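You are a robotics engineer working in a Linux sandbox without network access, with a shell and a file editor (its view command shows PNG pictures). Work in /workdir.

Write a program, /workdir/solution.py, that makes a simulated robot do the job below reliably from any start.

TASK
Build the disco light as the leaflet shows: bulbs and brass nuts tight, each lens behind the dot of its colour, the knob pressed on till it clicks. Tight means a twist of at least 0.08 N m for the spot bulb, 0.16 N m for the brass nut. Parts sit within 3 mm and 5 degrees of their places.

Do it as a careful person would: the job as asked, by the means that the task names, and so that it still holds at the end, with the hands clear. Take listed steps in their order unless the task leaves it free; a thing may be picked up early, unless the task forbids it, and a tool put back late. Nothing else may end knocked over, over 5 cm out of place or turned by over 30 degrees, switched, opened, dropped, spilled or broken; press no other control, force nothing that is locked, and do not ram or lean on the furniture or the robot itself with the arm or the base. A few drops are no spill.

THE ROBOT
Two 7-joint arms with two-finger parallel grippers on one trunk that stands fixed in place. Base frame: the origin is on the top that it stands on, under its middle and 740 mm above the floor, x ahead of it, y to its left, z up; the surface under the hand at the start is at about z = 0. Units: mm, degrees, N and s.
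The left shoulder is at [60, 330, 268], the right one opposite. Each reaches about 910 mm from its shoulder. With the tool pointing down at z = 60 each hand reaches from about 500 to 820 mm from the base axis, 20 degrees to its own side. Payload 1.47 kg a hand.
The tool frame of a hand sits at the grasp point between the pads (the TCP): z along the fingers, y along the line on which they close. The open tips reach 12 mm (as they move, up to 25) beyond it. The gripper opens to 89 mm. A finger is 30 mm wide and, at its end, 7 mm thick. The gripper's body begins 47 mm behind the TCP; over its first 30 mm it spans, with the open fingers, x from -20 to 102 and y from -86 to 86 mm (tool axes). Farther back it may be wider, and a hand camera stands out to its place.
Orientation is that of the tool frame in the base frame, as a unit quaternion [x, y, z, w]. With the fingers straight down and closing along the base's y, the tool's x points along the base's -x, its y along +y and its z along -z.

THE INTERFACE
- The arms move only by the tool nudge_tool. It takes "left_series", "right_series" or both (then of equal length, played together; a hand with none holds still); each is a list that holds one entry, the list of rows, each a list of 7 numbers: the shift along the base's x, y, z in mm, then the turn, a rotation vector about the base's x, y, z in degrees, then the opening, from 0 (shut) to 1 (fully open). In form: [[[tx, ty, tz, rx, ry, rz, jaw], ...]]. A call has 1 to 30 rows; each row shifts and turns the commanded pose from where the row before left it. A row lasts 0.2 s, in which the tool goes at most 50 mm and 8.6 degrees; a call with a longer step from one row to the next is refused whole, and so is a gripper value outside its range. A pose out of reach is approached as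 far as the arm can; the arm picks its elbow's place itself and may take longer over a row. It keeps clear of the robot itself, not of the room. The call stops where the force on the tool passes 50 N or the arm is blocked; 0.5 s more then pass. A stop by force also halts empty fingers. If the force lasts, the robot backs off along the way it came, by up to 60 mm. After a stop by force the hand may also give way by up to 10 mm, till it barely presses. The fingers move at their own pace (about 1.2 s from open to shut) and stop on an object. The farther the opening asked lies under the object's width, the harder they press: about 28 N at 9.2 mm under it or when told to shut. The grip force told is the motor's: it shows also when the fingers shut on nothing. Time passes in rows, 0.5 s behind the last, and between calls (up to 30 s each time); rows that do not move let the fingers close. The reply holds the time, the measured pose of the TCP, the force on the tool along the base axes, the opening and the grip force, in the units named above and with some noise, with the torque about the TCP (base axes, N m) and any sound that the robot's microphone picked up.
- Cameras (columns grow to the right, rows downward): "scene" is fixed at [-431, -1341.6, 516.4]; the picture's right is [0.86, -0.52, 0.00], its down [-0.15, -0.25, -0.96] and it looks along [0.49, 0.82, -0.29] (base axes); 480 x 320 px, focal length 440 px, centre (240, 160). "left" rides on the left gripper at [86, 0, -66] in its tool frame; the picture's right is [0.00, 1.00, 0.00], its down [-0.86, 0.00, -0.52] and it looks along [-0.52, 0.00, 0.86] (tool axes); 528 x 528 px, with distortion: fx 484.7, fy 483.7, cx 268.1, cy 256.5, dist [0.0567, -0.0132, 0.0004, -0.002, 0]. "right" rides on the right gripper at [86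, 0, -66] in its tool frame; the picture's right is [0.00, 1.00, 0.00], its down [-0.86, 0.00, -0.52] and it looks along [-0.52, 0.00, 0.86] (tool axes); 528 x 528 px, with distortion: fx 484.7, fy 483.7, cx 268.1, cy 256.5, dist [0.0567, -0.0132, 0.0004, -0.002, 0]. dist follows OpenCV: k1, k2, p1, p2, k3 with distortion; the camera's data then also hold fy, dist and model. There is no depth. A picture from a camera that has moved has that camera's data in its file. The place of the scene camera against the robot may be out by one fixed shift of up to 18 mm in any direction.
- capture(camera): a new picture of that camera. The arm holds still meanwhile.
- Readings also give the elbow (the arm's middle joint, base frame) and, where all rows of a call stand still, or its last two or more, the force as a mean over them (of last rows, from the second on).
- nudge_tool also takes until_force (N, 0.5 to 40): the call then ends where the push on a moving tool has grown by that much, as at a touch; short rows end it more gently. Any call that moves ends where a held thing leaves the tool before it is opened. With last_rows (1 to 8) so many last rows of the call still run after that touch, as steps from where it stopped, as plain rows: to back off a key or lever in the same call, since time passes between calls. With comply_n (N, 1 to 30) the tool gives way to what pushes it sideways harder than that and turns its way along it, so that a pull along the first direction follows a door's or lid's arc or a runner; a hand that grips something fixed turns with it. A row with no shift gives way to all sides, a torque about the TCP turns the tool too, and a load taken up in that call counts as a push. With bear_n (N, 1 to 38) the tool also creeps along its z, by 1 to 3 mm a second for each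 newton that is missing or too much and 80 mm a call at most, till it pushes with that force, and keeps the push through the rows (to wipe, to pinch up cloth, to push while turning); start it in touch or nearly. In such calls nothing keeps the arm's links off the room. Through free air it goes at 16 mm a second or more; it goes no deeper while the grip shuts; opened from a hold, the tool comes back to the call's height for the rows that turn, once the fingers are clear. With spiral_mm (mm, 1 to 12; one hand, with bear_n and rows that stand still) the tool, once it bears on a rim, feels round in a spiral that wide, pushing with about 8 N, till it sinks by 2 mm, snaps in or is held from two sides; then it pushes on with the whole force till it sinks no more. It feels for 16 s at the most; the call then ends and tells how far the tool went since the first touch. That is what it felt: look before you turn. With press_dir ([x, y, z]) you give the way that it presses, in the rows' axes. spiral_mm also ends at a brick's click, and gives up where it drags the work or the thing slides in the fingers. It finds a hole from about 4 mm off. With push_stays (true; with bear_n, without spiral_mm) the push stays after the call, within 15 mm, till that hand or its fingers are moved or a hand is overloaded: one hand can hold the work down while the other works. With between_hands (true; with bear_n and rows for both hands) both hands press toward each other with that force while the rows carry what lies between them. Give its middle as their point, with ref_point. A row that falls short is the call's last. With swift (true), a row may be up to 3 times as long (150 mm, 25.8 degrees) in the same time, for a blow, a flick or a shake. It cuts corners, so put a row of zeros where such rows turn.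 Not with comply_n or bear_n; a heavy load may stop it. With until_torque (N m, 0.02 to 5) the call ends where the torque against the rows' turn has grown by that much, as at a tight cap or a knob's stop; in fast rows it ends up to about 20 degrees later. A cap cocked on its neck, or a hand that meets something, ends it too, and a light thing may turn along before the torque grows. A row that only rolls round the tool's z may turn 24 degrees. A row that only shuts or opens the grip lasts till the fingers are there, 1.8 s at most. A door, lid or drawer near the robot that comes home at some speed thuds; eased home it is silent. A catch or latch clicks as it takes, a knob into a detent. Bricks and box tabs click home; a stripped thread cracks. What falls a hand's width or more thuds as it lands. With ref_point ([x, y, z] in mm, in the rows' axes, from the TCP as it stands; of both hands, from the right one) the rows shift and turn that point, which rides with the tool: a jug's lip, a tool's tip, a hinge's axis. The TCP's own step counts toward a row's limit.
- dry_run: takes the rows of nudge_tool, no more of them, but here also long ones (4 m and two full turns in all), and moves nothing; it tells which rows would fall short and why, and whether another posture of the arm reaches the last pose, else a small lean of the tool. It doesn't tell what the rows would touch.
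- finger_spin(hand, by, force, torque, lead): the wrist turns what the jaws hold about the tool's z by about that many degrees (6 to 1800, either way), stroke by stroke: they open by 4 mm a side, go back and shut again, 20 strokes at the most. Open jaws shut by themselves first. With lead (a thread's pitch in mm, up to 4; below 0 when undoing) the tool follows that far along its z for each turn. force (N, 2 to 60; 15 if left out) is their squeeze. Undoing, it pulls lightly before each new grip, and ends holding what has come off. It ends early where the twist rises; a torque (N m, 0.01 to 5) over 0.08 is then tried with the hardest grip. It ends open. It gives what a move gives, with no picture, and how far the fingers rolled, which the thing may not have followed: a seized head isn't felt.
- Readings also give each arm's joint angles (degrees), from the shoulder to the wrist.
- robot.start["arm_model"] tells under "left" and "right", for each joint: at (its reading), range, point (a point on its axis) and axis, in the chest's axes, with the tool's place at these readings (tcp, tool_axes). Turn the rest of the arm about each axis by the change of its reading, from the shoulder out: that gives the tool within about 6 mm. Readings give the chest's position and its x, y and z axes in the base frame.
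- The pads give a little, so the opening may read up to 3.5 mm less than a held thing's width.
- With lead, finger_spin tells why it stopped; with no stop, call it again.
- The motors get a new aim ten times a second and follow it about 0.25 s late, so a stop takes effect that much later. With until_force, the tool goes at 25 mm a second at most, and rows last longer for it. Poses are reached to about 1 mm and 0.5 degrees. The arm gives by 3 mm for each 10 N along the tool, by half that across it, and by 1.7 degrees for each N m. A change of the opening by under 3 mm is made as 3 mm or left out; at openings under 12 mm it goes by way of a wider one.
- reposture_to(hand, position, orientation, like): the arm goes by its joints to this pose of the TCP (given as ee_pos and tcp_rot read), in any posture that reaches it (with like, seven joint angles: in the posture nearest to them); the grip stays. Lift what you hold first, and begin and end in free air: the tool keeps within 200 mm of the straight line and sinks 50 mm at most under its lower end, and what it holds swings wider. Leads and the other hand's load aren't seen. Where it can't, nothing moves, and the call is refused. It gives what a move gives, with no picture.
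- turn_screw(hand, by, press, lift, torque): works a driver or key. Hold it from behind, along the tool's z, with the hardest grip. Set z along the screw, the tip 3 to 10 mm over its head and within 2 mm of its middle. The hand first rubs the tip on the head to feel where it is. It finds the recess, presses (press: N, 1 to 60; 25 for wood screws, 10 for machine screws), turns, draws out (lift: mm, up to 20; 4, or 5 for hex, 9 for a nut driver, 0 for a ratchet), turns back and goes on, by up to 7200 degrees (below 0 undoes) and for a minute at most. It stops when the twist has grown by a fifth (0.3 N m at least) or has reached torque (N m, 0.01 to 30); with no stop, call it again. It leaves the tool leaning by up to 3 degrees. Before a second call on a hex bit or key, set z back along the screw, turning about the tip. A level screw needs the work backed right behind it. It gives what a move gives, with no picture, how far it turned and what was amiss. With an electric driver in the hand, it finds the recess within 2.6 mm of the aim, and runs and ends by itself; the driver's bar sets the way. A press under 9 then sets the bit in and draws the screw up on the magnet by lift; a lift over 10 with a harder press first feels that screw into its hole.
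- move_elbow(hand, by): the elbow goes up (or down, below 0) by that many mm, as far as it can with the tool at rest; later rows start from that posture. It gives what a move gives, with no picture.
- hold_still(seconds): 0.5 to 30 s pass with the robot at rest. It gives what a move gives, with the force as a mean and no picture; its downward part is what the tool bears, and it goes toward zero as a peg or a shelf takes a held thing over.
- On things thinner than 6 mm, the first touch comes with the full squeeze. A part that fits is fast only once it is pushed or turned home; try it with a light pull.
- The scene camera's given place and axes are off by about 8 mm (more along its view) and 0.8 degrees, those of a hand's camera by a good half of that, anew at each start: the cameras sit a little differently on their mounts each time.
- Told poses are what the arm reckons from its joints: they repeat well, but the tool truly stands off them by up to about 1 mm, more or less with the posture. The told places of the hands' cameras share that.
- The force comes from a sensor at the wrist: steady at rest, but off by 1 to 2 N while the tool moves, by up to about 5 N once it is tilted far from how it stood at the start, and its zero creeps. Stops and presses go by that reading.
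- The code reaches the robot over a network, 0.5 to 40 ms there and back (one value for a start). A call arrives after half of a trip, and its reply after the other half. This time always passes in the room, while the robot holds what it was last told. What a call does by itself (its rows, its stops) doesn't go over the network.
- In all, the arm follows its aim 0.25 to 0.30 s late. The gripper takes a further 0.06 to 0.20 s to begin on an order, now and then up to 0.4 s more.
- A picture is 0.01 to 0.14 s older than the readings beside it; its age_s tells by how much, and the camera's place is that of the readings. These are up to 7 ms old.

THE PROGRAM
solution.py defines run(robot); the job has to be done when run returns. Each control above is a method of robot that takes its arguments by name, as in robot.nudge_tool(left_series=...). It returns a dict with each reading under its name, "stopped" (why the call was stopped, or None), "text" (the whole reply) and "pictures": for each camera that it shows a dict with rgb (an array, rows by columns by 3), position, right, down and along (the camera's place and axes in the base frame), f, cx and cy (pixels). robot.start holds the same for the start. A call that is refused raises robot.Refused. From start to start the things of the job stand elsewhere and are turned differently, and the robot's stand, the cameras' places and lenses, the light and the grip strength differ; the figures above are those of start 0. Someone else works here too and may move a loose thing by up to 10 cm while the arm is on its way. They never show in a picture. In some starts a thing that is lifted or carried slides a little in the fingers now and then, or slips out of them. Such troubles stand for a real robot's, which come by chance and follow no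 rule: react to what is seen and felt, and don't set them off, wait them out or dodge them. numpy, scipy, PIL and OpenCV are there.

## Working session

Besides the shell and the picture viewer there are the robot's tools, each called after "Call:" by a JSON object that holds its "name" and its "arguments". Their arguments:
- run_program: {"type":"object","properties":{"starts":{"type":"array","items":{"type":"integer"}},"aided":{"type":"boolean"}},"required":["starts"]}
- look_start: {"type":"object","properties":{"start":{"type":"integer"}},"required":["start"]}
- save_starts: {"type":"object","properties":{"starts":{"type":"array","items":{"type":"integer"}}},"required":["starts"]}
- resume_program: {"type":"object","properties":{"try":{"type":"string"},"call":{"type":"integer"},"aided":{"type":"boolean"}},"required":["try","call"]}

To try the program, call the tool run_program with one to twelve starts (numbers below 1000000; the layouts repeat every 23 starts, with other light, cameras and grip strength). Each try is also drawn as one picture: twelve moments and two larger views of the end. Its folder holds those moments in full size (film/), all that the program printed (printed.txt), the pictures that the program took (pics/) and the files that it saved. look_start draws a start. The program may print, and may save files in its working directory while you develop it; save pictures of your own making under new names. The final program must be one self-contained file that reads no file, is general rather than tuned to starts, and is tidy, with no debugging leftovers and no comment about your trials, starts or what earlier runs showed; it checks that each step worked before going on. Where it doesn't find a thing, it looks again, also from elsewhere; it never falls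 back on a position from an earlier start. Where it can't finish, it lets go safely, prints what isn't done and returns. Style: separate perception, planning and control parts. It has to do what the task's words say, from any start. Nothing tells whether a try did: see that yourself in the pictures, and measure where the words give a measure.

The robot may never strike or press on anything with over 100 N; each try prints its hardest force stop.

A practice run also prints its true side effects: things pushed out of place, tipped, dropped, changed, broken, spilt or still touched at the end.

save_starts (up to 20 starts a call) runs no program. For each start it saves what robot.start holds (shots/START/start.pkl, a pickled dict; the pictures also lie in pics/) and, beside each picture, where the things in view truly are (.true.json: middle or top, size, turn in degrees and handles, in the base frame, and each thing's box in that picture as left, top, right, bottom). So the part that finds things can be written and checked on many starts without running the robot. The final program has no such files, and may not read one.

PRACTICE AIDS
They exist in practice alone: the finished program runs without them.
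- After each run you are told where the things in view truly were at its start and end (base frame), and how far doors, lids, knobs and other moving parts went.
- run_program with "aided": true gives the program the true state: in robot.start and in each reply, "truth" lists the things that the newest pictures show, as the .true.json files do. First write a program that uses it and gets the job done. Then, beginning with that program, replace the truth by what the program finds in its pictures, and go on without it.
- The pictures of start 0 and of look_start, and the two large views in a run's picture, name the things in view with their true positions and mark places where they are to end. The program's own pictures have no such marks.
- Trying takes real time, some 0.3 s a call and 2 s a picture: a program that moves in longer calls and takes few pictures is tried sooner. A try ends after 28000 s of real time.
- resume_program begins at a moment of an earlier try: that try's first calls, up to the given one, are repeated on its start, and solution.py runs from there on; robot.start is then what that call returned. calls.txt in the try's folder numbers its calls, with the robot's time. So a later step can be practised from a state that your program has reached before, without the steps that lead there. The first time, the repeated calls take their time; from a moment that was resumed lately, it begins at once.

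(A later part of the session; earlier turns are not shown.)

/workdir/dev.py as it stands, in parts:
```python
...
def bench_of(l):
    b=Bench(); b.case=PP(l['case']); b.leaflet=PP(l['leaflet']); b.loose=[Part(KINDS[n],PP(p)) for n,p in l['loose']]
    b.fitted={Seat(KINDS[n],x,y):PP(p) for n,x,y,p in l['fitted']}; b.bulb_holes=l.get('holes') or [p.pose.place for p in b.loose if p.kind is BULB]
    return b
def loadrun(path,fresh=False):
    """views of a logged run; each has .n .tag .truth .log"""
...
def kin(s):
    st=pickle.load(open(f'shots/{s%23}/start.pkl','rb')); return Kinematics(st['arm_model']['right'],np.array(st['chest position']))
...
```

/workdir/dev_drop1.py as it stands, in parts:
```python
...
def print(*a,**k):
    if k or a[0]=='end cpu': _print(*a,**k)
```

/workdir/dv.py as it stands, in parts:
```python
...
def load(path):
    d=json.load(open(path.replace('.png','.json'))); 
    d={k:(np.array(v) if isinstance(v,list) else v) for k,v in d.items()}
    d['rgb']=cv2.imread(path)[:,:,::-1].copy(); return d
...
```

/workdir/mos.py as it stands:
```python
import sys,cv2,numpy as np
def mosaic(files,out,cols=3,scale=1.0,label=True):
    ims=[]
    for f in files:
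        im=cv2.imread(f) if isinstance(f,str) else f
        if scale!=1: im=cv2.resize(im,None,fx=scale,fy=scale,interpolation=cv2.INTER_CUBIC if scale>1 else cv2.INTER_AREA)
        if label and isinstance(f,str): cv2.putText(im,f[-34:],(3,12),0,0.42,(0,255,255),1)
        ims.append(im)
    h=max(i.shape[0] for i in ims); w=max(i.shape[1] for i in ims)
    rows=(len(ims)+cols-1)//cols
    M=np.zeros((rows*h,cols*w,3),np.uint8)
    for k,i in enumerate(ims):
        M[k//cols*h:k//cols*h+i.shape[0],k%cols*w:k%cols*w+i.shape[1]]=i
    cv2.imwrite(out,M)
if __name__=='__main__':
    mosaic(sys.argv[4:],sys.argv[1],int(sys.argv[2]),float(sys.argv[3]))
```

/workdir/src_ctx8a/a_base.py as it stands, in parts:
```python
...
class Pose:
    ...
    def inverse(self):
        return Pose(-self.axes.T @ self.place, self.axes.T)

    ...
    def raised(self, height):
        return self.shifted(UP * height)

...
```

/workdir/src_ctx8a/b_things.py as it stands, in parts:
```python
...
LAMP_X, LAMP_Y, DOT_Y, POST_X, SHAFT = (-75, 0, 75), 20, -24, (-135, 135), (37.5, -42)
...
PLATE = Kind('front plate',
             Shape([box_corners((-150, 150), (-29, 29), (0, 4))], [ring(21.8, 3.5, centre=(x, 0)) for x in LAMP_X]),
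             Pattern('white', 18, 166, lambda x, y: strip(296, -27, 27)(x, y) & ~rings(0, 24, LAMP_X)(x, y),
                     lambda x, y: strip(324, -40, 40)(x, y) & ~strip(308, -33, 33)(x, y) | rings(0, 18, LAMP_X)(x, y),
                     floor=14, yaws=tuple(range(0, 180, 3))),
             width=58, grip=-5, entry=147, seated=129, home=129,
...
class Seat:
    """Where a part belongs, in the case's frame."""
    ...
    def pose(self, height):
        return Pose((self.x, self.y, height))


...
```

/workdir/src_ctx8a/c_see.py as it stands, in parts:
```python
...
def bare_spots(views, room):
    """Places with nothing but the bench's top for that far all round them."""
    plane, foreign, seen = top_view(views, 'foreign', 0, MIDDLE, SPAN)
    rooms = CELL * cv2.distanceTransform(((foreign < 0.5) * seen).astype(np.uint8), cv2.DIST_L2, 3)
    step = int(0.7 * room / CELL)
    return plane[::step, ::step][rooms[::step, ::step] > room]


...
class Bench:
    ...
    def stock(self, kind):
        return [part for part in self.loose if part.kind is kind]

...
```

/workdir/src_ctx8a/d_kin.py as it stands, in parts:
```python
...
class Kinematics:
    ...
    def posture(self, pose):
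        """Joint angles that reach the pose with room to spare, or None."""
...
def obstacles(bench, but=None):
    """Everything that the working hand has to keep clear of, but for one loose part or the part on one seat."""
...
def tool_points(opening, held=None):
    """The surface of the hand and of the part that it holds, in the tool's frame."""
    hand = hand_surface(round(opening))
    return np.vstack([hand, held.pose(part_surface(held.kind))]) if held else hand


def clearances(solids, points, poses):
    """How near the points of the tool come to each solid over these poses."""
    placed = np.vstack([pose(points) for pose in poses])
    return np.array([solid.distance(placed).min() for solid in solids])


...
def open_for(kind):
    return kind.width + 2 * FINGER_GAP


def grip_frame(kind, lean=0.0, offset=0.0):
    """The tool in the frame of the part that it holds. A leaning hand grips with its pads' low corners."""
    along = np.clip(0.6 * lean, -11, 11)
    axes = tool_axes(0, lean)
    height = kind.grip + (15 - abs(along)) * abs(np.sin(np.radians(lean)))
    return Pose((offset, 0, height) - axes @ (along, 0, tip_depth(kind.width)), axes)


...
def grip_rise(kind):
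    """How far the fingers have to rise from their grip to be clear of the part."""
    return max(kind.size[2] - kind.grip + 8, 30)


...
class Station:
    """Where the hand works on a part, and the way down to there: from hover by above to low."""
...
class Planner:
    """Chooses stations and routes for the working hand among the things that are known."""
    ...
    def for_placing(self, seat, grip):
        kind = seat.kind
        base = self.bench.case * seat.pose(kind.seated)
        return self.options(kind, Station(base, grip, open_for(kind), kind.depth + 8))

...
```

```bash
cd /workdir; grep -n "DROP\|SETBACK\|inspect \|station\|-- " runs/034_start115/spy.txt | sed -n '/blue lens/,$p' | cut -c1-170 | head -40; head -c 1500 runs/034_start115/printed.txt
```

```text
411:-- blue lens x=75 call 342 t=750.7 cpu=127
416:     station [ 282.87 -555.71    0.  ] lean 0 spin 0 cost 0
430:   SETBACK ('the blue lens slipped out of the fingers',) _build>put_on>go_over>travel>swing>_reposture call 358
470:   inspect blue lens [ 476. -534.   14.] 6 views: z 13 tilt 176 (180) off 1.0
483:   inspect green lens [ 265. -484.   14.] 6 views: z 15 tilt 0 (0) off 1.1
484:-- blue lens x=75 call 409 t=880.4 cpu=229
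488:     station [ 475.88 -530.23   27.64] lean 146 spin 0 cost 43
523:   inspect blue lens [ 362. -576.   26.] 6 views: z 13 tilt 176 (180) off 0.7
527:     station [ 387.55 -534.58   27.62] lean 146 spin 0 cost 43
561:   inspect blue lens [ 360. -578.   27.] 6 views: z 13 tilt 177 (180) off 0.9
565:     station [ 384.03 -549.34   27.57] lean 147 spin 0 cost 44
600:   inspect blue lens [ 359. -580.   24.] 6 views: z 13 tilt 177 (180) off 0.8
604:     station [ 384.03 -544.14   27.51] lean 147 spin 0 cost 45
640:   inspect blue lens [ 361. -578.   27.] 6 views: z 13 tilt 177 (180) off 0.7
644:     station [ 374.71 -542.51   27.68] lean 147 spin 0 cost 43
678:   inspect blue lens [ 361. -576.   25.] 6 views: z 13 tilt 177 (180) off 1.1
682:     station [ 372.95 -538.88   27.47] lean 157 spin 0 cost 44
717:   inspect blue lens [ 359. -576.   23.] 6 views: z 13 tilt 177 (180) off 1.0
718:   SETBACK ('the blue lens cannot be stood up',) _build>make_ready call 624
747:-- blue lens x=75 call 652 t=1512.4 cpu=523
751:     station [ 379.45 -552.97   27.6 ] lean 147 spin 0 cost 44
784:   inspect blue lens [ 413. -437.   26.] 6 views: z 13 tilt 177 (180) off 1.2
788:     station [ 411.86 -397.65   27.5 ] lean 157 spin 180 cost 47
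819:   inspect blue lens [ 411. -434.   25.] 6 views: z 13 tilt 177 (180) off 0.7
823:     station [ 419.03 -402.71   27.71] lean 147 spin 0 cost 44
856:   inspect blue lens [ 412. -436.   25.] 6 views: z 13 tilt 177 (180) off 1.0
860:     station [ 414.26 -397.24   27.35] lean 157 spin 180 cost 48
893:   inspect blue lens [ 411. -435.   25.] 6 views: z 13 tilt 177 (180) off 0.9
897:     station [ 418.47 -405.64   27.61] lean 147 spin 0 cost 44
930:   inspect blue lens [ 412. -434.   26.] 6 views: z 13 tilt 176 (180) off 1.0
934:     station [ 415.97 -389.32   27.52] lean 156 spin 180 cost 48
967:   inspect blue lens [ 412. -433.   24.] 6 views: z 13 tilt 177 (180) off 1.1
968:   SETBACK ('the blue lens cannot be stood up',) _build>make_ready call 854
996:-- blue lens x=75 call 881 t=2115.0 cpu=806
1000:     station [ 421.27 -390.97   27.72] lean 157 spin 60 cost 56
1032:   inspect blue lens [ 410. -528.   23.] 6 views: z 13 tilt 176 (180) off 1.1
1037:     station [ 423.99 -505.58   27.62] lean 146 spin 0 cost 43
1071:   inspect blue lens [ 408. -535.   27.] 6 views: z 13 tilt 177 (180) off 1.0
1075:     station [ 415.2  -495.03   27.58] lean 147 spin 0 cost 44
1089:   SETBACK ('the robot refused a move: it found no way there; nothing moved',) _build>make_ready>lay_down>travel>swing>_reposture call 965
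DROP barrel 222
SB the barrel slipped out of the fingers 223
   ASTRAY lamp barrel [374.0, -465.0, 38.0] tilt 0 by 131 call 228
   inspect barrel [ 375. -466.   38.] 6 views: z 38 tilt 0 (0) off 0.9
DROP blue lens 357
SB the blue lens slipped out of the fingers 358
   ASTRAY green lens [265.0, -483.0, 14.0] tilt 0 by 12 call 362
   inspect blue lens [ 476. -534.   14.] 6 views: z 13 tilt 176 (180) off 1.0
   inspect green lens [ 265. -484.   14.] 6 views: z 15 tilt 0 (0) off 1.1
   HELD 420 off [-0.1  0.3  0.2] tilt 180 vs 176
   inspect blue lens [ 362. -576.   26.] 6 views: z 13 tilt 176 (180) off 0.7
   HELD 455 off [-1.2 -0.2  0.2] tilt 180 vs 177
   inspect blue lens [ 360. -578.   27.] 6 views: z 13 tilt 177 (180) off 0.9
   HELD 491 off [-0.5  0.1 -0.9] tilt 180 vs 177
   inspect blue lens [ 359. -580.   24.] 6 views: z 13 tilt 177 (180) off 0.8
   HELD 528 off [-1.1 -0.2 -0.5] tilt 180 vs 177
   inspect blue lens [ 361. -578.   27.] 6 views: z 13 tilt 177 (180) off 0.7
   HELD 564 off [-0.1  0.  -0.7] tilt 180 vs 176
   inspect blue lens [ 361. -576.   25.] 6 views: z 13 tilt 177 (180) off 1.1
   HELD 600 off [-0.2 -0.3  0.2] tilt 180 vs 177
   inspect blue lens [ 359. -576.   23.] 6 views: z 13 tilt 177 (180) off 1.0
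SB the blue lens cannot be stood up 624
   HELD 664 off [-0.5  0.6 -0.2] tilt 180 vs 177
   inspect blue lens [ 413. -437.   26.] 6 views: z 13 tilt 177 (180) off 1.2
   HELD 696 off [-0.2  0.2 -0.3] tilt 180 vs 177
   inspect blue lens [ 411. -434.   25
```

```bash
cd /workdir && cat > t24.py <<'EOF'
exec(open('dev.py').read())
def why(P,station,solids):
    low=station.low
    if low.axes[2,2]>-0.4: return 'flat'
    if abs(low.axes[2,1])>0.35: return 'askew'
    for n,p in (('low',low),('above',station.above),('hover',station.hover)):
        if P.kinematics.posture(p) is None: return 'reach-'+n
    room=clearances(solids,tool_points(station.opening),[low,station.above,station.hover])
    if room.min()<1:
        i=room.argmin(); return f'hit{i}@{np.round(solids[i].pose.place).astype(int).tolist() if hasattr(solids[i],"pose") else "wall"}:{room[i]:.0f}'
    return 'ok'
def state(r,name,last=-1):
    s=int(r.split('start')[1])
    V,cam=loadrun(r); V=[v for v in V if v.log['seat'] and v.log['seat'][0]==name]; b=bench_of(V[last].log)
    S=[v for v in V if v.tag.endswith('survey>look_from>look')][-11:]
    b.top,b.bare=bare_spots(S,15),bare_spots(S,70)
    return b,Planner(b,kin(s)),V
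if __name__=='__main__':
  for r in ('034_start122','034_start119'):
    b,P,V=state(r,'front plate'); part=b.stock(PLATE)[0]; print(r,part.pose.place,part.pose.yaw,part.pose.tilt,'in case',b.case.inverse()(part.pose.place))
    seat=Seat(PLATE,0,LAMP_Y); solids=obstacles(b,part)
    for lean,offset,lift in PLATE.grips:
        grip=grip_frame(PLATE,lean,offset).raised(lift)
        print(lean,offset,lift,len(P.for_placing(seat,grip)),[why(P,Station(part.pose,grip,open_for(PLATE),grip_rise(PLATE),True,part,spin=s),solids) for s in (0,180)])
EOF
python3 t24.py
```

```text
034_start122 [80.17 65.25 13.96] 134.85867105343684 0.04764259320121927 in case [-334.7  -37.1   14.3]Traceback (most recent call last):
  File "/workdir/t24.py", line 21, in <module>
    seat=Seat(PLATE,0,LAMP_Y); solids=obstacles(b,part)
                                      ~~~~~~~~~^^^^^^^^
  File "/workdir/src/d_kin.py", line 150, in obstacles
    solids.append(Wall(bench.leaflet, bench.top))
                  ~~~~^^^^^^^^^^^^^^^^^^^^^^^^^^
  File "/workdir/src/d_kin.py", line 114, in __init__
    self.reaches = (top @ self.normals).max(axis=0)
                   ~~~~~~~~~~~~~~~~~~~~~~~~^^^^^^^^
    return umr_maximum(a, axis, None, out, keepdims, initial, where)
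ValueError: zero-size array to reduction operation maximum which has no identity
```

```bash
cd /workdir && python3 - <<'EOF'
exec(open('dev.py').read())
V,cam=loadrun('034_start122'); print([v.tag for v in V[-14:]])
EOF
```

```text
['_build>survey>look_from', '_build>survey>look_from', '_build>survey>look_from', '_build>survey>look_from', '_build>survey>look_from', '_build>survey>look_from', '_build>survey>look_from', '_build>survey>look_from', '_build>survey>look_from', '_build>survey>look_from', '_build>survey>look_from', '_build>survey>look_from', '_build>survey>look_from', '_build>survey>look_from']
```

```bash
cd /workdir && sed -i "s/survey>look_from>look'/survey>look_from'/" t24.py && python3 t24.py
```

```text
034_start122 [80.17 65.25 13.96] 134.85867105343684 0.04764259320121927 in case [-334.7  -37.1   14.3]
0 0 0 2 ['hit1@[0, 0, 15]:-12', 'hit1@[0, 0, 15]:-12']
0 0 6 2 ['hit2@[-30, 0, 90]:-12', 'hit2@[-30, 0, 90]:-11']
0 20 0 2 ['hit1@[0, 0, 15]:-12', 'hit2@[-30, 0, 90]:-12']
0 20 6 2 ['hit2@[-30, 0, 90]:-10', 'hit2@[-30, 0, 90]:-12']
0 -20 0 2 ['hit2@[-30, 0, 90]:-12', 'hit1@[0, 0, 15]:-12']
0 -20 6 2 ['hit2@[-30, 0, 90]:-12', 'hit2@[-30, 0, 90]:-10']
0 37 0 2 ['hit1@[0, 0, 15]:-11', 'hit2@[-30, 0, 90]:-12']
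0 37 6 2 ['hit1@[0, 0, 15]:-8', 'hit2@[-30, 0, 90]:-12']
0 -37 0 2 ['hit2@[-30, 0, 90]:-12', 'hit1@[0, 0, 15]:-11']
0 -37 6 2 ['hit2@[-30, 0, 90]:-11', 'hit1@[0, 0, 15]:-6']
0 55 0 2 ['hit1@[0, 0, 15]:-4', 'hit2@[-30, 0, 90]:-10']
0 55 6 2 ['hit1@[0, 0, 15]:-3', 'hit2@[-30, 0, 90]:-10']
0 -55 0 2 ['hit2@[-30, 0, 90]:-10', 'hit1@[0, 0, 15]:-4']
0 -55 6 2 ['hit2@[-30, 0, 90]:-10', 'hit1@[0, 0, 15]:-2']
15 0 0 2 ['hit2@[-30, 0, 90]:-12', 'hit1@[0, 0, 15]:-12']
15 0 6 2 ['hit2@[-30, 0, 90]:-12', 'hit2@[-30, 0, 90]:-11']
15 20 0 2 ['hit1@[0, 0, 15]:-12', 'hit1@[0, 0, 15]:-12']
15 20 6 2 ['hit2@[-30, 0, 90]:-12', 'hit2@[-30, 0, 90]:-12']
15 -20 0 2 ['hit2@[-30, 0, 90]:-12', 'hit1@[0, 0, 15]:-10']
15 -20 6 2 ['hit2@[-30, 0, 90]:-11', 'hit1@[0, 0, 15]:-7']
15 37 0 2 ['hit1@[0, 0, 15]:-13', 'hit2@[-30, 0, 90]:-12']
15 37 6 2 ['hit1@[0, 0, 15]:-9', 'hit2@[-30, 0, 90]:-12']
15 -37 0 2 ['hit2@[-30, 0, 90]:-11', 'hit1@[0, 0, 15]:-7']
15 -37 6 2 ['hit2@[-30, 0, 90]:-11', 'hit1@[0, 0, 15]:-3']
15 55 0 2 ['hit1@[0, 0, 15]:-8', 'hit2@[-30, 0, 90]:-12']
15 55 6 2 ['hit1@[0, 0, 15]:-5', 'hit2@[-30, 0, 90]:-12']
15 -55 0 2 ['hit2@[-30, 0, 90]:-3', 'hit6@[60, 330, 400]:-4']
15 -55 6 2 ['hit2@[-30, 0, 90]:-4', 'hit6@[60, 330, 400]:-8']
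-15 0 0 2 ['hit1@[0, 0, 15]:-12', 'hit2@[-30, 0, 90]:-12']
-15 0 6 2 ['hit2@[-30, 0, 90]:-11', 'hit2@[-30, 0, 90]:-12']
-15 20 0 2 ['hit1@[0, 0, 15]:-10', 'hit2@[-30, 0, 90]:-11']
-15 20 6 2 ['hit1@[0, 0, 15]:-7', 'hit2@[-30, 0, 90]:-12']
-15 -20 0 2 ['hit1@[0, 0, 15]:-12', 'hit1@[0, 0, 15]:-12']
-15 -20 6 2 ['hit2@[-30, 0, 90]:-12', 'hit2@[-30, 0, 90]:-12']
-15 37 0 2 ['hit1@[0, 0, 15]:-7', 'hit2@[-30, 0, 90]:-11']
-15 37 6 2 ['hit1@[0, 0, 15]:-4', 'hit2@[-30, 0, 90]:-11']
-15 -37 0 2 ['hit2@[-30, 0, 90]:-12', 'hit1@[0, 0, 15]:-13']
-15 -37 6 2 ['hit2@[-30, 0, 90]:-12', 'hit2@[-30, 0, 90]:-8']
-15 55 0 2 ['hit6@[60, 330, 400]:-4', 'hit2@[-30, 0, 90]:-3']
-15 55 6 2 ['hit6@[60, 330, 400]:-8', 'hit2@[-30, 0, 90]:-4']
-15 -55 0 2 ['hit2@[-30, 0, 90]:-12', 'hit1@[0, 0, 15]:-7']
-15 -55 6 2 ['hit2@[-30, 0, 90]:-12', 'hit1@[0, 0, 15]:-5']
034_start119 [ 358.17 -174.25   -0.1 ] 105.20755642267447 0.09377761280918169 in case [-58.33 114.1   -0.05]
0 0 0 2 ['hit38@[263, -174, 88]:-5', 'hit38@[263, -174, 88]:-5']
0 0 6 2 ['hit38@[263, -174, 88]:-5', 'hit38@[263, -174, 88]:-5']
0 20 0 2 ['hit38@[263, -174, 88]:-10', 'hit17@[255, -251, 0]:-5']
0 20 6 2 ['hit38@[263, -174, 88]:-10', 'hit17@[255, -251, 0]:-2']
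0 -20 0 2 ['hit17@[255, -251, 0]:-5', 'hit38@[263, -174, 88]:-10']
0 -20 6 2 ['hit17@[255, -251, 0]:-2', 'hit38@[263, -174, 88]:-10']
0 37 0 2 ['hit38@[263, -174, 88]:-10', 'hit17@[255, -251, 0]:-5']
0 37 6 2 ['hit38@[263, -174, 88]:-10', 'hit37@[275, -248, 88]:-3']
0 -37 0 2 ['hit17@[255, -251, 0]:-4', 'hit38@[263, -174, 88]:-10']
0 -37 6 2 ['hit37@[275, -248, 88]:-3', 'hit38@[263, -174, 88]:-10']
0 55 0 2 ['hit17@[255, -251, 0]:-8', 'hit17@[255, -251, 0]:-3']
0 55 6 2 ['hit17@[255, -251, 0]:-5', 'hit37@[275, -248, 88]:-3']
0 -55 0 2 ['hit0@[0, 0, -100]:-3', 'hit17@[255, -251, 0]:-8']
0 -55 6 2 ['hit37@[275, -248, 88]:-2', 'hit17@[255, -251, 0]:-5']
15 0 0 2 ['hit17@[255, -251, 0]:-5', 'hit38@[263, -174, 88]:-10']
15 0 6 2 ['hit17@[255, -251, 0]:-2', 'hit38@[263, -174, 88]:-10']
15 20 0 2 ['hit38@[263, -174, 88]:-10', 'hit17@[255, -251, 0]:-6']
15 20 6 2 ['hit38@[263, -174, 88]:-10', 'hit38@[263, -174, 88]:-5']
15 -20 0 2 ['hit17@[255, -251, 0]:-4', 'hit38@[263, -174, 88]:-10']
15 -20 6 2 ['hit37@[275, -248, 88]:-3', 'hit38@[263, -174, 88]:-10']
15 37 0 2 ['hit38@[263, -174, 88]:-10', 'hit17@[255, -251, 0]:-5']
15 37 6 2 ['hit38@[263, -174, 88]:-10', 'hit17@[255, -251, 0]:-1']
15 -37 0 2 ['hit0@[0, 0, -100]:-3', 'hit38@[263, -174, 88]:-8']
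15 -37 6 2 ['hit37@[275, -248, 88]:-3', 'hit38@[263, -174, 88]:-8']
15 55 0 2 ['hit38@[263, -174, 88]:-10', 'hit17@[255, -251, 0]:-3']
15 55 6 2 ['hit38@[263, -174, 88]:-10', 'hit37@[275, -248, 88]:-3']
15 -55 0 2 ['hit0@[0, 0, -100]:-3', 'hit17@[255, -251, 0]:-8']
15 -55 6 2 ['hit37@[275, -248, 88]:-2', 'hit17@[255, -251, 0]:-6']
-15 0 0 2 ['hit38@[263, -174, 88]:-10', 'hit17@[255, -251, 0]:-4']
-15 0 6 2 ['hit38@[263, -174, 88]:-10', 'hit17@[255, -251, 0]:-2']
-15 20 0 2 ['hit38@[263, -174, 88]:-10', 'hit17@[255, -251, 0]:-3']
-15 20 6 2 ['hit38@[263, -174, 88]:-10', 'hit37@[275, -248, 88]:-3']
-15 -20 0 2 ['hit38@[263, -174, 88]:-5', 'hit38@[263, -174, 88]:-10']
-15 -20 6 2 ['hit38@[263, -174, 88]:-5', 'hit38@[263, -174, 88]:-10']
-15 37 0 2 ['hit17@[255, -251, 0]:-9', 'hit0@[0, 0, -100]:-3']
-15 37 6 2 ['hit38@[263, -174, 88]:-8', 'hit37@[275, -248, 88]:-3']
-15 -37 0 2 ['hit17@[255, -251, 0]:-3', 'hit38@[263, -174, 88]:-10']
-15 -37 6 2 ['hit17@[255, -251, 0]:-2', 'hit38@[263, -174, 88]:-10']
-15 55 0 2 ['hit17@[255, -251, 0]:-9', 'hit0@[0, 0, -100]:-3']
-15 55 6 2 ['hit17@[255, -251, 0]:-6', 'hit37@[275, -248, 88]:-2']
-15 -55 0 2 ['hit0@[0, 0, -100]:-3', 'hit38@[263, -174, 88]:-10']
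-15 -55 6 2 ['hit37@[275, -248, 88]:-3', 'hit38@[263, -174, 88]:-10']
```

```bash
cd /workdir && grep -n -A28 "^-- front plate" runs/034_start122/spy.txt | cut -c1-200 | head -60; grep -h "^     hold\|station" runs/033_start99/spy.txt | tail -22
```

```text
745:-- front plate x=0 call 642 t=1387.9 cpu=477
746-643 t=1395.5 nudge _build>fetch>open_to p=[276.8, -113.5, 254.3] F=[-0.3, 0.2, 0.1] w=67.6 g=0.0 q=[43, -34, 2, 143, 1, 71, -6]  
747-644 t=1404.1 repos _build>fetch>go_over>travel>swing>_reposture p=[63.0, 81.6, 260.8] F=[0.2, 0.2, 0.3] w=67.6 g=0.0 q=[84, -20, 1, 135, 14, 56, -55]  
748-645 t=1405.4 nudge _build>fetch>go_over>travel>move p=[42.8, 104.2, 146.1] F=[0.2, 0.3, 0.4] w=67.6 g=0.0 q=[85, -6, 4, 142, 19, 35, -58]  
749-646 dry _build>fetch>go_over>reaches every row is in reach
750-     station [61.87 83.62 14.  ] lean -15 spin 180 cost 28
751-647 capture _build>fetch>look
752-648 t=1406.3 nudge _build>fetch>descend>move p=[42.9, 104.0, 146.2] F=[0.3, 0.4, 0.1] w=67.6 g=0.0 q=[85, -6, 4, 142, 19, 35, -58]  
753-649 t=1410.4 nudge _build>fetch>descend>feel p=[29.1, 120.6, 62.5] F=[0.1, 0.2, 0.1] w=67.6 g=0.1 q=[86, 9, 7, 142, 26, 20, -63]  
754-650 capture _build>fetch>look
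755-651 t=1411.2 nudge _build>fetch>descend>move p=[28.8, 120.8, 63.5] F=[0.3, 0.0, 0.0] w=67.6 g=0.1 q=[86, 8, 7, 142, 26, 20, -63]  
756-652 t=1413.2 nudge _build>fetch>descend>feel p=[23.4, 126.6, 33.3] F=[0.1, 0.2, 0.1] w=67.6 g=0.0 q=[85, 14, 9, 140, 28, 16, -66]  
757-653 t=1414.3 nudge _build>fetch>clasp>open_to p=[23.4, 126.6, 33.4] F=[0.0, 0.1, 0.4] w=58.1 g=28.1 q=[85, 14, 9, 140, 28, 16, -66]  
758-654 capture _build>fetch>look
759-     held off [ 0.69 -0.74  0.16] tilt 0 vs 0
760-655 t=1415.5 nudge _build>fetch>leave>withdraw>move p=[29.0, 120.1, 62.9] F=[0.2, 0.1, -1.0] w=58.1 g=27.7 q=[85, 8, 8, 142, 26, 20, -64]  
761-656 t=1416.7 nudge _build>fetch>leave>withdraw>move p=[44.3, 104.0, 145.6] F=[0.1, 0.4, 0.3] w=46.4 g=0.1 q=[82, -6, 6, 142, 20, 35, -59]  stopped in row 3 (right hand): the held thing left the to
762-   SETBACK ('the front plate slipped out of the fingers',) _build>fetch>leave>withdraw>move call 656
763-657 t=1421.0 nudge _build>survey>look_from>travel>move p=[65.6, 80.6, 261.9] F=[0.3, 0.3, 0.1] w=46.7 g=0.1 q=[79, -20, 5, 135, 16, 57, -57]  
764-658 t=1423.4 repos _build>survey>look_from>travel>swing>_reposture p=[328.8, -37.5, 296.3] F=[0.0, 0.1, 0.0] w=46.4 g=0.0 q=[39, -24, 4, 132, 12, 62, -43]  
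765-659 t=1424.9 repos _build>survey>look_from>travel>swing>_reposture p=[437.1, -296.3, 329.1] F=[-0.3, 0.0, -0.3] w=46.4 g=0.1 q=[-1, -29, 2, 131, 8, 67, -28]  
766-660 t=1427.2 repos _build>survey>look_from>travel>swing>_reposture p=[344.9, -548.4, 360.7] F=[-0.2, 0.1, 0.4] w=46.4 g=0.0 q=[-39, -33, 0, 128, 3, 72, -14]  
767-661 t=1429.6 repos _build>survey>look_from>travel>swing>_reposture p=[112.8, -660.9, 391.5] F=[-0.1, 0.2, 0.1] w=46.4 g=0.1 q=[-83, -37, 1, 127, 1, 78, -1]  
768-662 t=1431.2 nudge _build>survey>look_from>open_to p=[111.9, -661.5, 391.4] F=[0.0, 0.3, 0.2] w=88.9 g=0.1 q=[-83, -37, 1, 127, 1, 78, -1]  
769-663 capture _build>survey>look_from>look
770-664 t=1432.9 repos _build>survey>look_from>travel>swing>_reposture p=[293.1, -570.9, 391.6] F=[-0.3, 0.4, 0.1] w=88.9 g=0.1 q=[-45, -37, 0, 126, 0, 78, 0]  
771-665 capture _build>survey>look_from>look
772-666 t=1434.5 repos _build>survey>look_from>travel>swing>_reposture p=[389.2, -393.5, 392.0] F=[-0.3, 0.1, 0.2] w=88.9 g=0.0 q=[-11, -37, 0, 126, 0, 78, 0]  
773-667 capture _build>survey>look_from>look
--
812:-- front plate x=0 call 704 t=1504.1 cpu=541
813-   SETBACK ('the front plate is out of reach',) _build>make_ready call 704
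814-705 t=1518.9 repos _build>survey>look_from>travel>swing>_reposture p=[326.0, -71.7, 323.4] F=[0.1, 0.4, 0.6] w=88.9 g=0.1 q=[40, -13, 0, 114, 6, 89, -116]  
815-706 t=1520.5 repos _build>survey>look_from>travel>swing>_reposture p=[419.5, -331.7, 347.0] F=[0.3, 0.1, 0.3] w=88.9 g=0.0 q=[-2, -21, -1, 118, 4, 85, -77]  
816-707 t=1522.9 repos _build>survey>look_from>travel>swing>_reposture p=[308.8, -574.2, 370.0] F=[0.0, 0.2, 0.4] w=88.9 g=0.0 q=[-44, -29, -1, 122, 1, 81, -38]  
817-708 t=1524.5 repos _build>survey>look_from>travel>swing>_reposture p=[66.3, -665.2, 391.6] F=[-0.2, 0.3, 0.7] w=88.9 g=0.0 q=[-87, -38, -1, 127, -1, 78, 1]  
818-709 capture _build>survey>look_from>look
819-710 t=1526.8 repos _build>survey>look_from>travel>swing>_reposture p=[257.6, -601.8, 391.2] F=[-0.2, 0.2, 0.5] w=88.9 g=0.0 q=[-55, -37, 1, 127, 0, 78, 0]  
820-711 capture _build>survey>look_from>look
821-712 t=1528.6 repos _build>survey>look_from>travel>swing>_reposture p=[378.0, -439.3, 391.7] F=[-0.5, 0.2, 0.4] w=88.9 g=0.1 q=[-18, -37, 0, 126, 0, 78, 0]  
822-713 capture _build>survey>look_from>look
823-714 t=1530.3 repos _build>survey>look_from>travel>swing>_reposture p=[382.3, -237.0, 391.4] F=[-0.1, 0.0, 0.3] w=88.9 g=0.0 q=[16, -37, 0, 126, 0, 78, 0]  
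824-715 capture _build>survey>look_from>look
825-716 t=1532.0 repos _build>survey>look_from>travel>swing>_reposture p=[271.2, -69.0, 391.9] F=[0.1, -0.1, 0.4] w=88.9 g=0.1 q=[49, -37, 1, 127, 1, 78, -1]  
826-717 capture _build>survey>look_from>look
827-718 t=1533.8 repos _build>survey>look_from>travel>swing>_reposture p=[82.4, 4.8, 391.2] F=[0.2, -0.2, 0.3] w=88.9 g=0.0 q=[83, -37, 2, 127, 2, 78, -1]  
828-719 t=1534.6 nudge _build>survey>look_from>travel>move p=[83.8, 4.9, 392.5] F=[0.1, -0.1, 0.2] w=88.9 g=0.0 q=[83, -37, 2, 126, 2, 78, -1]  
829-720 capture _build>survey>look_from>look
830-721 t=1536.0 repos _build>survey>look_from>travel>swing>_reposture p=[306.5, 114.8, 400.6] F=[0.3, 0.0, 0.1] w=88.9 g=0.1 q=[59, -14, 2, 113, 1, 54, -1]  
831-722 capture _build>survey>look_from>look
832-723 t=1538.3 repos _build>survey>look_from>travel>swing>_reposture p=[494.7, -67.0, 400.8] F=[-0.1, -0.1, 0.1] w=88.9 g=0.1 q=[30, -14, 1, 114, 0, 54, 0]  
833-724 t=1539.8 nudge _build>survey>look_from>travel>move p=[495.9, -68.8, 400.7] F=[-0.3, -0.2, 0.2] w=88.9 g=0.0 q=[30, -14, 0, 114, 0, 54, 0]  
834-725 capture _build>survey>look_from>look
835-726 t=1541.5 repos _build>survey>look_from>travel>swing>_reposture p=[568.0, -322.5, 400.0] F=[-0.3, -0.3, 0.1] w=88.9 g=0.0 q=[1, -14, 0, 114, 0, 54, 0]  
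836-727 t=1542.3 nudge _build>survey>look_from>travel>move p=[568.4, -321.2, 400.9] F=[-0.2, 0.0, 0.2] w=88.9 g=0.0 q=[1, -14, 0, 114, 0, 54, 0]  
837-728 capture _build>survey>look_from>look
838-729 t=1544.6 repos _build>survey>look_from>travel>swing>_reposture p=[504.9, -575.3, 400.5] F=[-0.6, -0.1, 0.5] w=88.9 g=0.0 q=[-29, -14, 0, 114, 0, 54, 0]  
839-730 t=1546.1 nudge _build>survey>look_from>travel>move p=[504.3, -576.9, 400.6] F=[-0.6, 0.1, 0.6] w=88.9 g=0.1 q=[-29, -14, 0, 114, 0, 54, 0]  
840-731 capture _build>survey>look_from>look
--
     hold [ 0.    0.    0.03  0.   -0.   -0.  ]
     hold [ 0. -0.  0. -0.  0. -0.]
     station [62.39 84.91 14.  ] lean -15 spin 180 cost 27
     station [ 319.94 -174.67  128.98] lean -15 spin 180 cost 8
     hold [-0.   -0.    0.75  0.   -0.   -0.  ]
     hold [-0.    0.    0.06  0.   -0.    0.  ]
     station [ 521.58 -492.02    0.  ] lean 0 spin 0 cost 9
     station [241.65 -64.96 139.56] lean 0 spin 270 cost 1
     hold [ 0.    0.    0.08 -0.   -0.    0.  ]
     hold [ 0.  0. -0. -0. -0. -0.]
     station [241.67 -64.7  139.59] lean 0 spin 30 cost 20
     station [241.67 -64.7  137.59] lean 0 spin 30 cost 20
     station [241.67 -64.7  135.59] lean 0 spin 30 cost 20
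     station [241.67 -64.7  133.59] lean 0 spin 30 cost 20
     station [ 285.23 -430.5     0.  ] lean 0 spin 0 cost 9
     station [ 398.11 -284.77  139.59] lean -0 spin 210 cost 1
     hold [ 0.    0.   -0.02  0.    0.    0.  ]
     hold [ 0.    0.   -0.05 -0.   -0.   -0.  ]
     station [ 397.58 -284.57  140.  ] lean 0 spin 330 cost 20
     station [ 397.58 -284.57  138.  ] lean 0 spin 330 cost 20
     station [ 397.58 -284.57  136.  ] lean 0 spin 330 cost 20
     station [ 397.58 -284.57  134.11] lean 0 spin 330 cost 20
```

```bash
cd /workdir && grep -n "^1[34][0-9] \|^14[0-3] " runs/034_start121/spy.txt | sed -n 5,16p | cut -c1-330; echo; awk '/^74[5-9] |^75[0-2] /' runs/034_start120/spy.txt | cut -c1-220; awk '$1>=785 && $1<=846 && !/capture|dry/' runs/034_start120/spy.txt | grep -v "^ \|^--"| cut -c1-260 | sed 's/_build>//; s/q=\[[^]]*\]//' | tail -42
```

```text
146:134 t=288.5 nudge _build>make_ready>lay_down>descend>feel p=[117.0, -685.1, 64.2] F=[0.0, -0.2, 0.1] w=20.0 g=24.0 q=[-61, -8, -18, 168, 12, -3, -17]  
147:135 t=292.4 nudge _build>make_ready>lay_down>descend>feel p=[118.1, -695.2, 37.2] F=[0.3, 0.4, 1.6] w=20.0 g=23.7 q=[41, -5, -120, 166, 13, -11, -18]  stopped in row 17 (right hand): the force on the tool changed by as much as was asked; the commanded pose now lies on the row's line, as far along as the tool got
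148:136 t=293.6 nudge _build>make_ready>lay_down>open_to p=[118.4, -694.1, 37.0] F=[0.0, 0.1, -0.2] w=30.5 g=0.0 q=[40, -5, -119, 166, 12, -11, -17]  
149:137 t=295.5 nudge _build>make_ready>lay_down>withdraw>move p=[115.8, -686.3, 63.6] F=[-0.4, 0.2, -0.1] w=30.5 g=0.0 q=[36, 16, -103, 160, 82, 12, -70]  
150:138 t=296.7 nudge _build>make_ready>lay_down>withdraw>move p=[108.4, -654.5, 142.1] F=[-0.1, -0.1, -0.4] w=30.5 g=0.2 q=[54, 50, -128, 166, 65, 43, -52]  
151:139 t=298.7 nudge _build>make_ready>inspect>look_from>travel>move p=[104.7, -640.4, 179.3] F=[0.2, 0.3, -0.3] w=30.5 g=0.0 q=[55, 60, -137, 166, 56, 54, -48]  
152:140 t=301.2 repos _build>make_ready>inspect>look_from>travel>swing>_reposture p=[24.9, -535.1, 20.1] F=[-17.1, -5.5, 28.7] w=34.8 g=9.0 q=[9, 34, -94, 162, 38, 52, 16]  
153:141 t=302.3 repos _build>make_ready>inspect>look_from>travel>swing>_reposture p=[25.8, -548.0, 30.2] F=[1.0, 1.2, 6.8] w=28.0 g=0.1 q=[19, 39, -99, 164, 44, 51, 5]  stopped (right hand): the held thing left the tool; the commanded pose is now the measured one
155:142 t=303.9 nudge _build>survey>look_from>travel>move p=[30.5, -553.0, 64.8] F=[0.1, -0.1, -0.4] w=31.2 g=0.0 q=[24, 44, -108, 161, 40, 61, 7]  
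157:143 t=305.3 nudge _build>survey>look_from>travel>move p=[34.9, -564.2, 103.3] F=[0.2, -0.2, -0.3] w=31.2 g=0.1 q=[26, 48, -114, 157, 35, 69, 8]  
158:144 t=306.8 repos _build>survey>look_from>travel>swing>_reposture p=[92.0, -535.0, 52.0] F=[0.0, -0.4, -0.8] w=31.2 g=0.0 q=[-11, 18, -76, 147, 23, 72, 6]  
159:145 t=308.3 repos _build>survey>look_from>travel>swing>_reposture p=[150.7, -620.1, 158.8] F=[-0.1, -0.1, -0.2] w=31.2 g=0.1 q=[-45, -9, -39, 137, 12, 75, 3]  

745 capture _build>fetch>look
746 t=1558.6 nudge _build>fetch>leave>withdraw>move p=[179.5, -576.0, 59.3] F=[-0.9, 0.0, -0.1] w=23.5 g=27.7 q=[-62, -18, -3, 168, -2, 30, 2]  
747 t=1559.8 nudge _build>fetch>leave>withdraw>move p=[179.1, -575.0, 143.4] F=[-0.7, 0.4, -0.8] w=23.5 g=27.8 q=[-63, -34, -1, 162, -1, 52, 1]  
748 t=1561.7 repos _build>put_on>go_over>travel>swing>_reposture p=[318.6, -474.8, 184.8] F=[-0.6, 0.3, -0.7] w=23.5 g=27.7 q=[-29, -32, 0, 154, 0, 59, -10]  
749 t=1563.7 repos _build>put_on>go_over>travel>swing>_reposture p=[365.4, -371.3, 211.1] F=[-0.8, 0.1, -0.3] w=23.5 g=27.8 q=[-7, -31, 0, 148, 0, 63, -16]  
750 t=1565.4 nudge _build>put_on>go_over>travel>swing>_reposture p=[373.1, -314.8, 223.4] F=[-0.8, 0.1, -0.3] w=27.5 g=0.1 q=[-3, -31, 5, 146, 3, 65, -9]  
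751 t=1567.4 nudge _build>put_on>go_over>travel>swing>_reposture p=[373.6, -314.0, 267.9] F=[-0.9, 0.5, -0.2] w=27.5 g=0.0 q=[-3, -32, 5, 140, 3, 73, -9]  
752 t=1569.4 repos _build>survey>look_from>travel>swing>_reposture p=[309.4, -546.0, 328.8] F=[-0.9, 0.1, -0.3] w=27.5 g=0.1 q=[-45, -35, 3, 133, 2, 75, -5]  
799 t=1659.8 nudge put_on>descend>feel p=[309.4, -114.1, 184.9] F=[-0.9, 0.1, 0.0] w=24.1 g=28.1   
801 t=1660.7 nudge put_on>set_down>descend>move p=[309.4, -114.1, 184.6] F=[-0.8, 0.2, -0.1] w=24.1 g=28.6   
802 t=1662.5 nudge put_on>set_down>descend>feel p=[309.9, -114.4, 176.1] F=[-1.2, -0.4, 0.0] w=24.1 g=28.2   stopped in row 7 (right hand): the force on the tool changed by as much as was asked; the commanded pose now lies
803 t=1676.4 nudge put_on>set_down>seek_hole p=[304.0, -115.5, 168.8] F=[-3.2, -0.5, 1.3] w=24.1 g=27.8   stopped in row 5 (right hand): it sank and bears again, or is held from two sides; the commanded pose is now the mea
804 t=1677.3 nudge put_on>open_to p=[304.4, -115.3, 168.9] F=[-0.7, 0.2, 0.4] w=34.0 g=0.1   
805 t=1678.1 nudge put_on>leave>withdraw>move p=[304.2, -115.0, 186.3] F=[-0.9, 0.2, 0.3] w=34.0 g=0.2   
806 t=1679.3 nudge put_on>leave>withdraw>move p=[316.7, -123.6, 269.0] F=[-0.7, 0.1, 0.2] w=34.0 g=0.0   
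807 t=1680.0 nudge screw_down>open_to p=[316.7, -123.5, 269.2] F=[-0.7, 0.2, 0.2] w=34.0 g=0.1   
808 t=1685.7 repos screw_down>go_over>travel>swing>_reposture p=[310.3, -115.7, 283.5] F=[-0.6, 0.0, 0.0] w=34.0 g=0.1   
810 t=1689.7 nudge screw_down>descend>feel p=[310.7, -115.4, 198.8] F=[-0.8, 0.0, 0.1] w=34.0 g=0.1   
811 t=1691.7 nudge screw_down>descend>feel p=[310.2, -115.9, 168.4] F=[-0.6, -0.1, 0.1] w=34.0 g=0.1   
812 t=1732.8 finge screw_down>screw p=[304.6, -115.9, 166.3] F=[-0.9, 0.1, 0.0] w=35.7 g=0.1  {'fingers rolled': 720.0, 'strokes': 5} 
813 t=1734.1 nudge screw_down>screw>open_to p=[304.6, -115.9, 166.3] F=[-0.9, 0.2, 0.0] w=32.3 g=0.0   
814 t=1735.0 nudge screw_down>leave>withdraw>move p=[304.3, -115.9, 198.3] F=[-0.9, 0.2, 0.0] w=32.3 g=0.0   
815 t=1736.2 nudge screw_down>leave>withdraw>move p=[303.9, -116.2, 284.1] F=[-1.0, 0.0, 0.0] w=32.3 g=0.1   
816 t=1737.0 nudge screw_down>open_to p=[304.0, -116.1, 284.0] F=[-1.0, 0.1, -0.1] w=32.3 g=0.1   
817 t=1741.8 repos screw_down>go_over>travel>swing>_reposture p=[310.8, -115.9, 281.9] F=[-0.9, 0.0, 0.1] w=32.3 g=0.0   
819 t=1746.0 nudge screw_down>descend>feel p=[310.5, -115.8, 196.8] F=[-0.8, 0.1, 0.2] w=32.3 g=0.1   
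820 t=1747.9 nudge screw_down>descend>feel p=[310.7, -115.8, 166.5] F=[-0.8, -0.1, 0.1] w=32.3 g=0.0   
821 t=1789.6 finge screw_down>screw p=[305.0, -115.7, 165.1] F=[-0.8, 0.1, 0.2] w=35.7 g=0.0  {'fingers rolled': 720.0, 'strokes': 5} 
822 t=1790.9 nudge screw_down>screw>open_to p=[305.0, -115.7, 165.0] F=[-0.8, 0.1, 0.2] w=32.3 g=0.1   
823 t=1791.9 nudge screw_down>leave>withdraw>move p=[305.2, -115.9, 197.3] F=[-0.7, 0.2, 0.2] w=32.3 g=0.0   
824 t=1793.1 nudge screw_down>leave>withdraw>move p=[304.5, -116.0, 282.0] F=[-0.6, 0.0, 0.0] w=32.3 g=0.1   
825 t=1793.8 nudge screw_down>open_to p=[304.5, -115.9, 281.6] F=[-0.7, 0.1, 0.1] w=32.3 g=0.1   
826 t=1798.5 repos screw_down>go_over>travel>swing>_reposture p=[310.8, -115.2, 279.9] F=[-0.9, 0.1, 0.1] w=32.3 g=0.1   
828 t=1802.7 nudge screw_down>descend>feel p=[309.8, -115.9, 194.5] F=[-0.7, 0.0, 0.2] w=32.3 g=0.0   
829 t=1803.5 nudge screw_down>descend>move p=[311.4, -116.1, 194.7] F=[-0.7, 0.1, 0.3] w=32.3 g=0.0   
830 t=1805.4 nudge screw_down>descend>feel p=[311.6, -115.7, 165.1] F=[-0.5, 0.1, 0.3] w=32.3 g=0.1   
831 t=1846.8 finge screw_down>screw p=[304.3, -115.8, 164.4] F=[-0.9, 0.2, 0.1] w=35.7 g=0.2  {'fingers rolled': 720.0, 'strokes': 5} 
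832 t=1848.1 nudge screw_down>screw>open_to p=[304.3, -115.8, 164.4] F=[-0.9, 0.2, 0.1] w=32.3 g=0.1   
833 t=1849.1 nudge screw_down>leave>withdraw>move p=[303.6, -116.5, 194.6] F=[-0.9, 0.2, 0.4] w=32.3 g=0.1   
834 t=1850.3 nudge screw_down>leave>withdraw>move p=[303.7, -116.0, 279.2] F=[-0.8, 0.2, 0.2] w=32.3 g=0.1   
835 t=1851.0 nudge screw_down>open_to p=[303.7, -115.8, 278.9] F=[-0.8, 0.2, 0.3] w=32.3 g=0.1   
836 t=1855.7 repos screw_down>go_over>travel>swing>_reposture p=[311.2, -115.8, 277.9] F=[-0.9, 0.3, 0.6] w=32.3 g=0.0   
838 t=1859.9 nudge screw_down>descend>feel p=[311.1, -115.9, 192.8] F=[-0.9, 0.2, 0.4] w=32.3 g=0.1   
839 t=1861.9 nudge screw_down>descend>feel p=[310.9, -116.2, 162.6] F=[-0.7, 0.0, 0.5] w=32.3 g=0.1   
840 t=1876.9 finge screw_down>screw p=[304.7, -116.1, 162.5] F=[-1.1, -0.1, 0.4] w=35.7 g=0.0  {'fingers rolled': 109.0, 'strokes': 3} the twist at the wrist rose to the torque asked for
841 t=1878.2 nudge screw_down>screw>open_to p=[304.7, -116.1, 162.5] F=[-1.2, 0.0, 0.5] w=32.3 g=0.0   
842 t=1879.2 nudge screw_down>leave>withdraw>move p=[304.4, -116.1, 192.7] F=[-0.9, 0.3, 0.4] w=32.3 g=0.0   
843 t=1880.3 nudge screw_down>leave>withdraw>move p=[304.1, -116.1, 277.4] F=[-0.8, 0.0, 0.5] w=32.3 g=0.1   
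845 t=1883.0 repos survey>look_from>travel>swing>_reposture p=[392.1, -319.9, 315.1] F=[-1.0, 0.0, 0.4] w=32.3 g=0.1   
846 t=1884.5 repos survey>look_from>travel>swing>_reposture p=[323.5, -536.9, 353.0] F=[-1.1, 0.1, 0.4] w=32.3 g=0.0   
```

View /workdir/runs/034_start120/film.png

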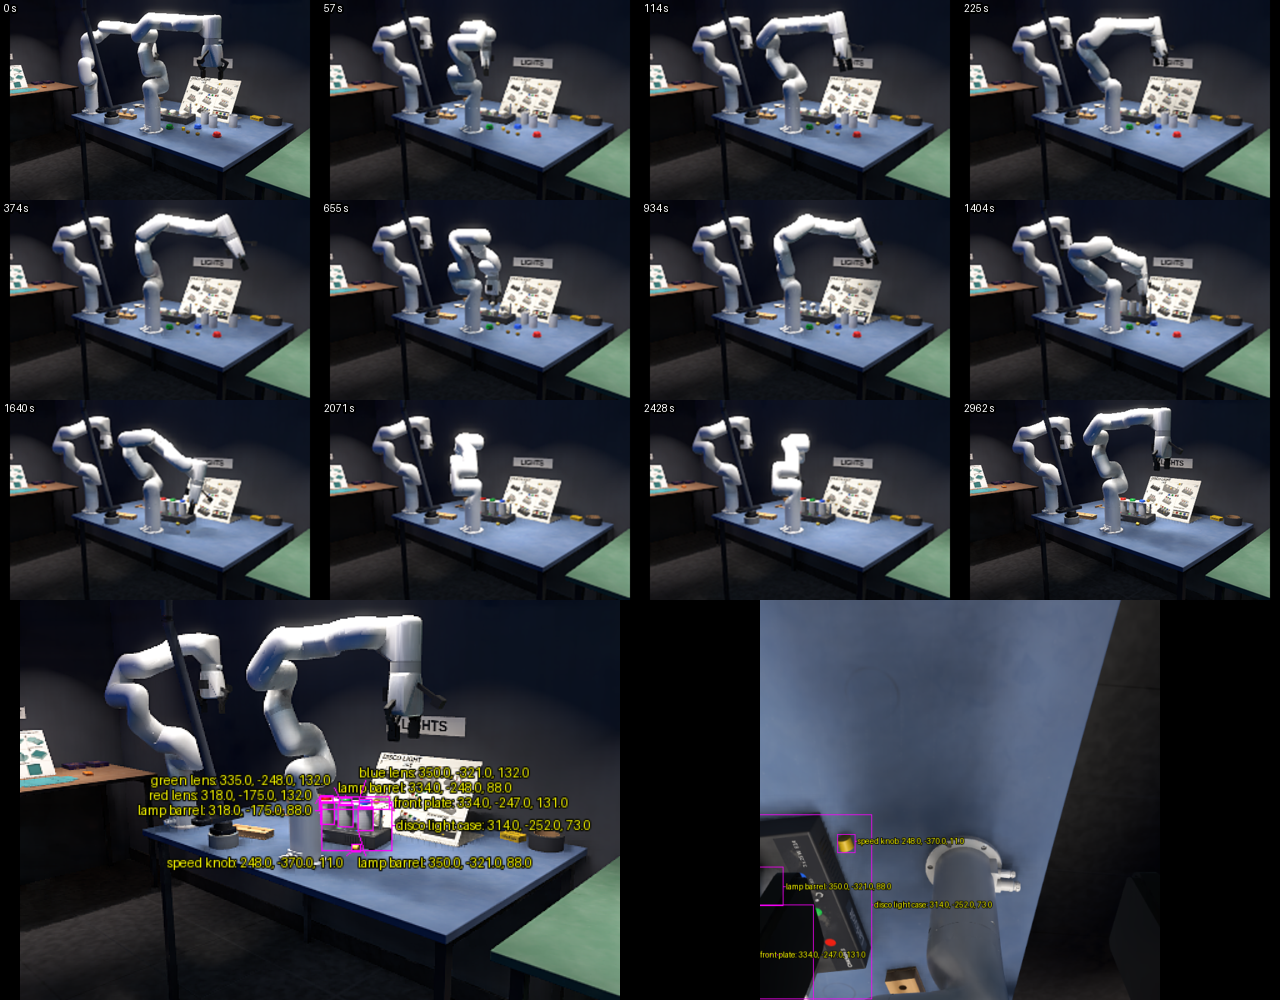

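```bash
cd /workdir && python3 - <<'EOF'
import pickle
L=pickle.load(open('runs/034_start120/log.pkl','rb'))
seen={}
for l in L:
    if l['n']>745:
        for t in l['truth'] or []:
            k=(t['name'],tuple(round(x/5)*5 for x in t['centre']),t['tilt'])
            if 'nut' in t['name'] or t['name'] not in ('lamp barrel','spot bulb','red lens','green lens','blue lens'): seen.setdefault(k,[]).append(l['n'])
for k,v in seen.items(): print(k,len(v),v[:6])
EOF
```

```text
('disco light case', (315, -250, 75), 0) 179 [755, 757, 759, 761, 763, 765]
('front plate', (335, -250, 130), 0) 17 [755, 757, 759, 761, 763, 765]
('brass nut', (170, -510, 10), 0) 15 [755, 757, 759, 761, 763, 765]
('brass nut', (370, -360, 140), 0) 17 [755, 757, 759, 761, 763, 765]
('speed knob', (250, -370, 10), 92) 179 [755, 757, 759, 761, 763, 765]
('leaflet', (590, -375, 135), 0) 66 [759, 761, 773, 776, 784, 787]
('bulb block', (140, 35, 15), 0) 53 [763, 765, 768, 797, 800, 844]
('plate rest', (435, 100, 5), 0) 77 [768, 771, 797, 800, 844, 867]
('fuse packet', (710, -680, 10), 0) 4 [780, 972, 1002, 1033]
('gaffer roll', (690, -800, 25), 0) 4 [780, 972, 1002, 1033]
('brass nut', (320, -125, 245), 0) 1 [797]
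('brass nut', (310, -115, 160), 0) 1 [800]
('front plate', (335, -245, 130), 0) 162 [844, 850, 852, 854, 857, 859]
('brass nut', (305, -115, 140), 0) 162 [844, 850, 852, 854, 857, 859]
('brass nut', (365, -355, 140), 0) 162 [844, 850, 852, 854, 857, 859]
('filter packet', (670, 280, 15), 0) 37 [890, 892, 894, 896, 898, 902]
```

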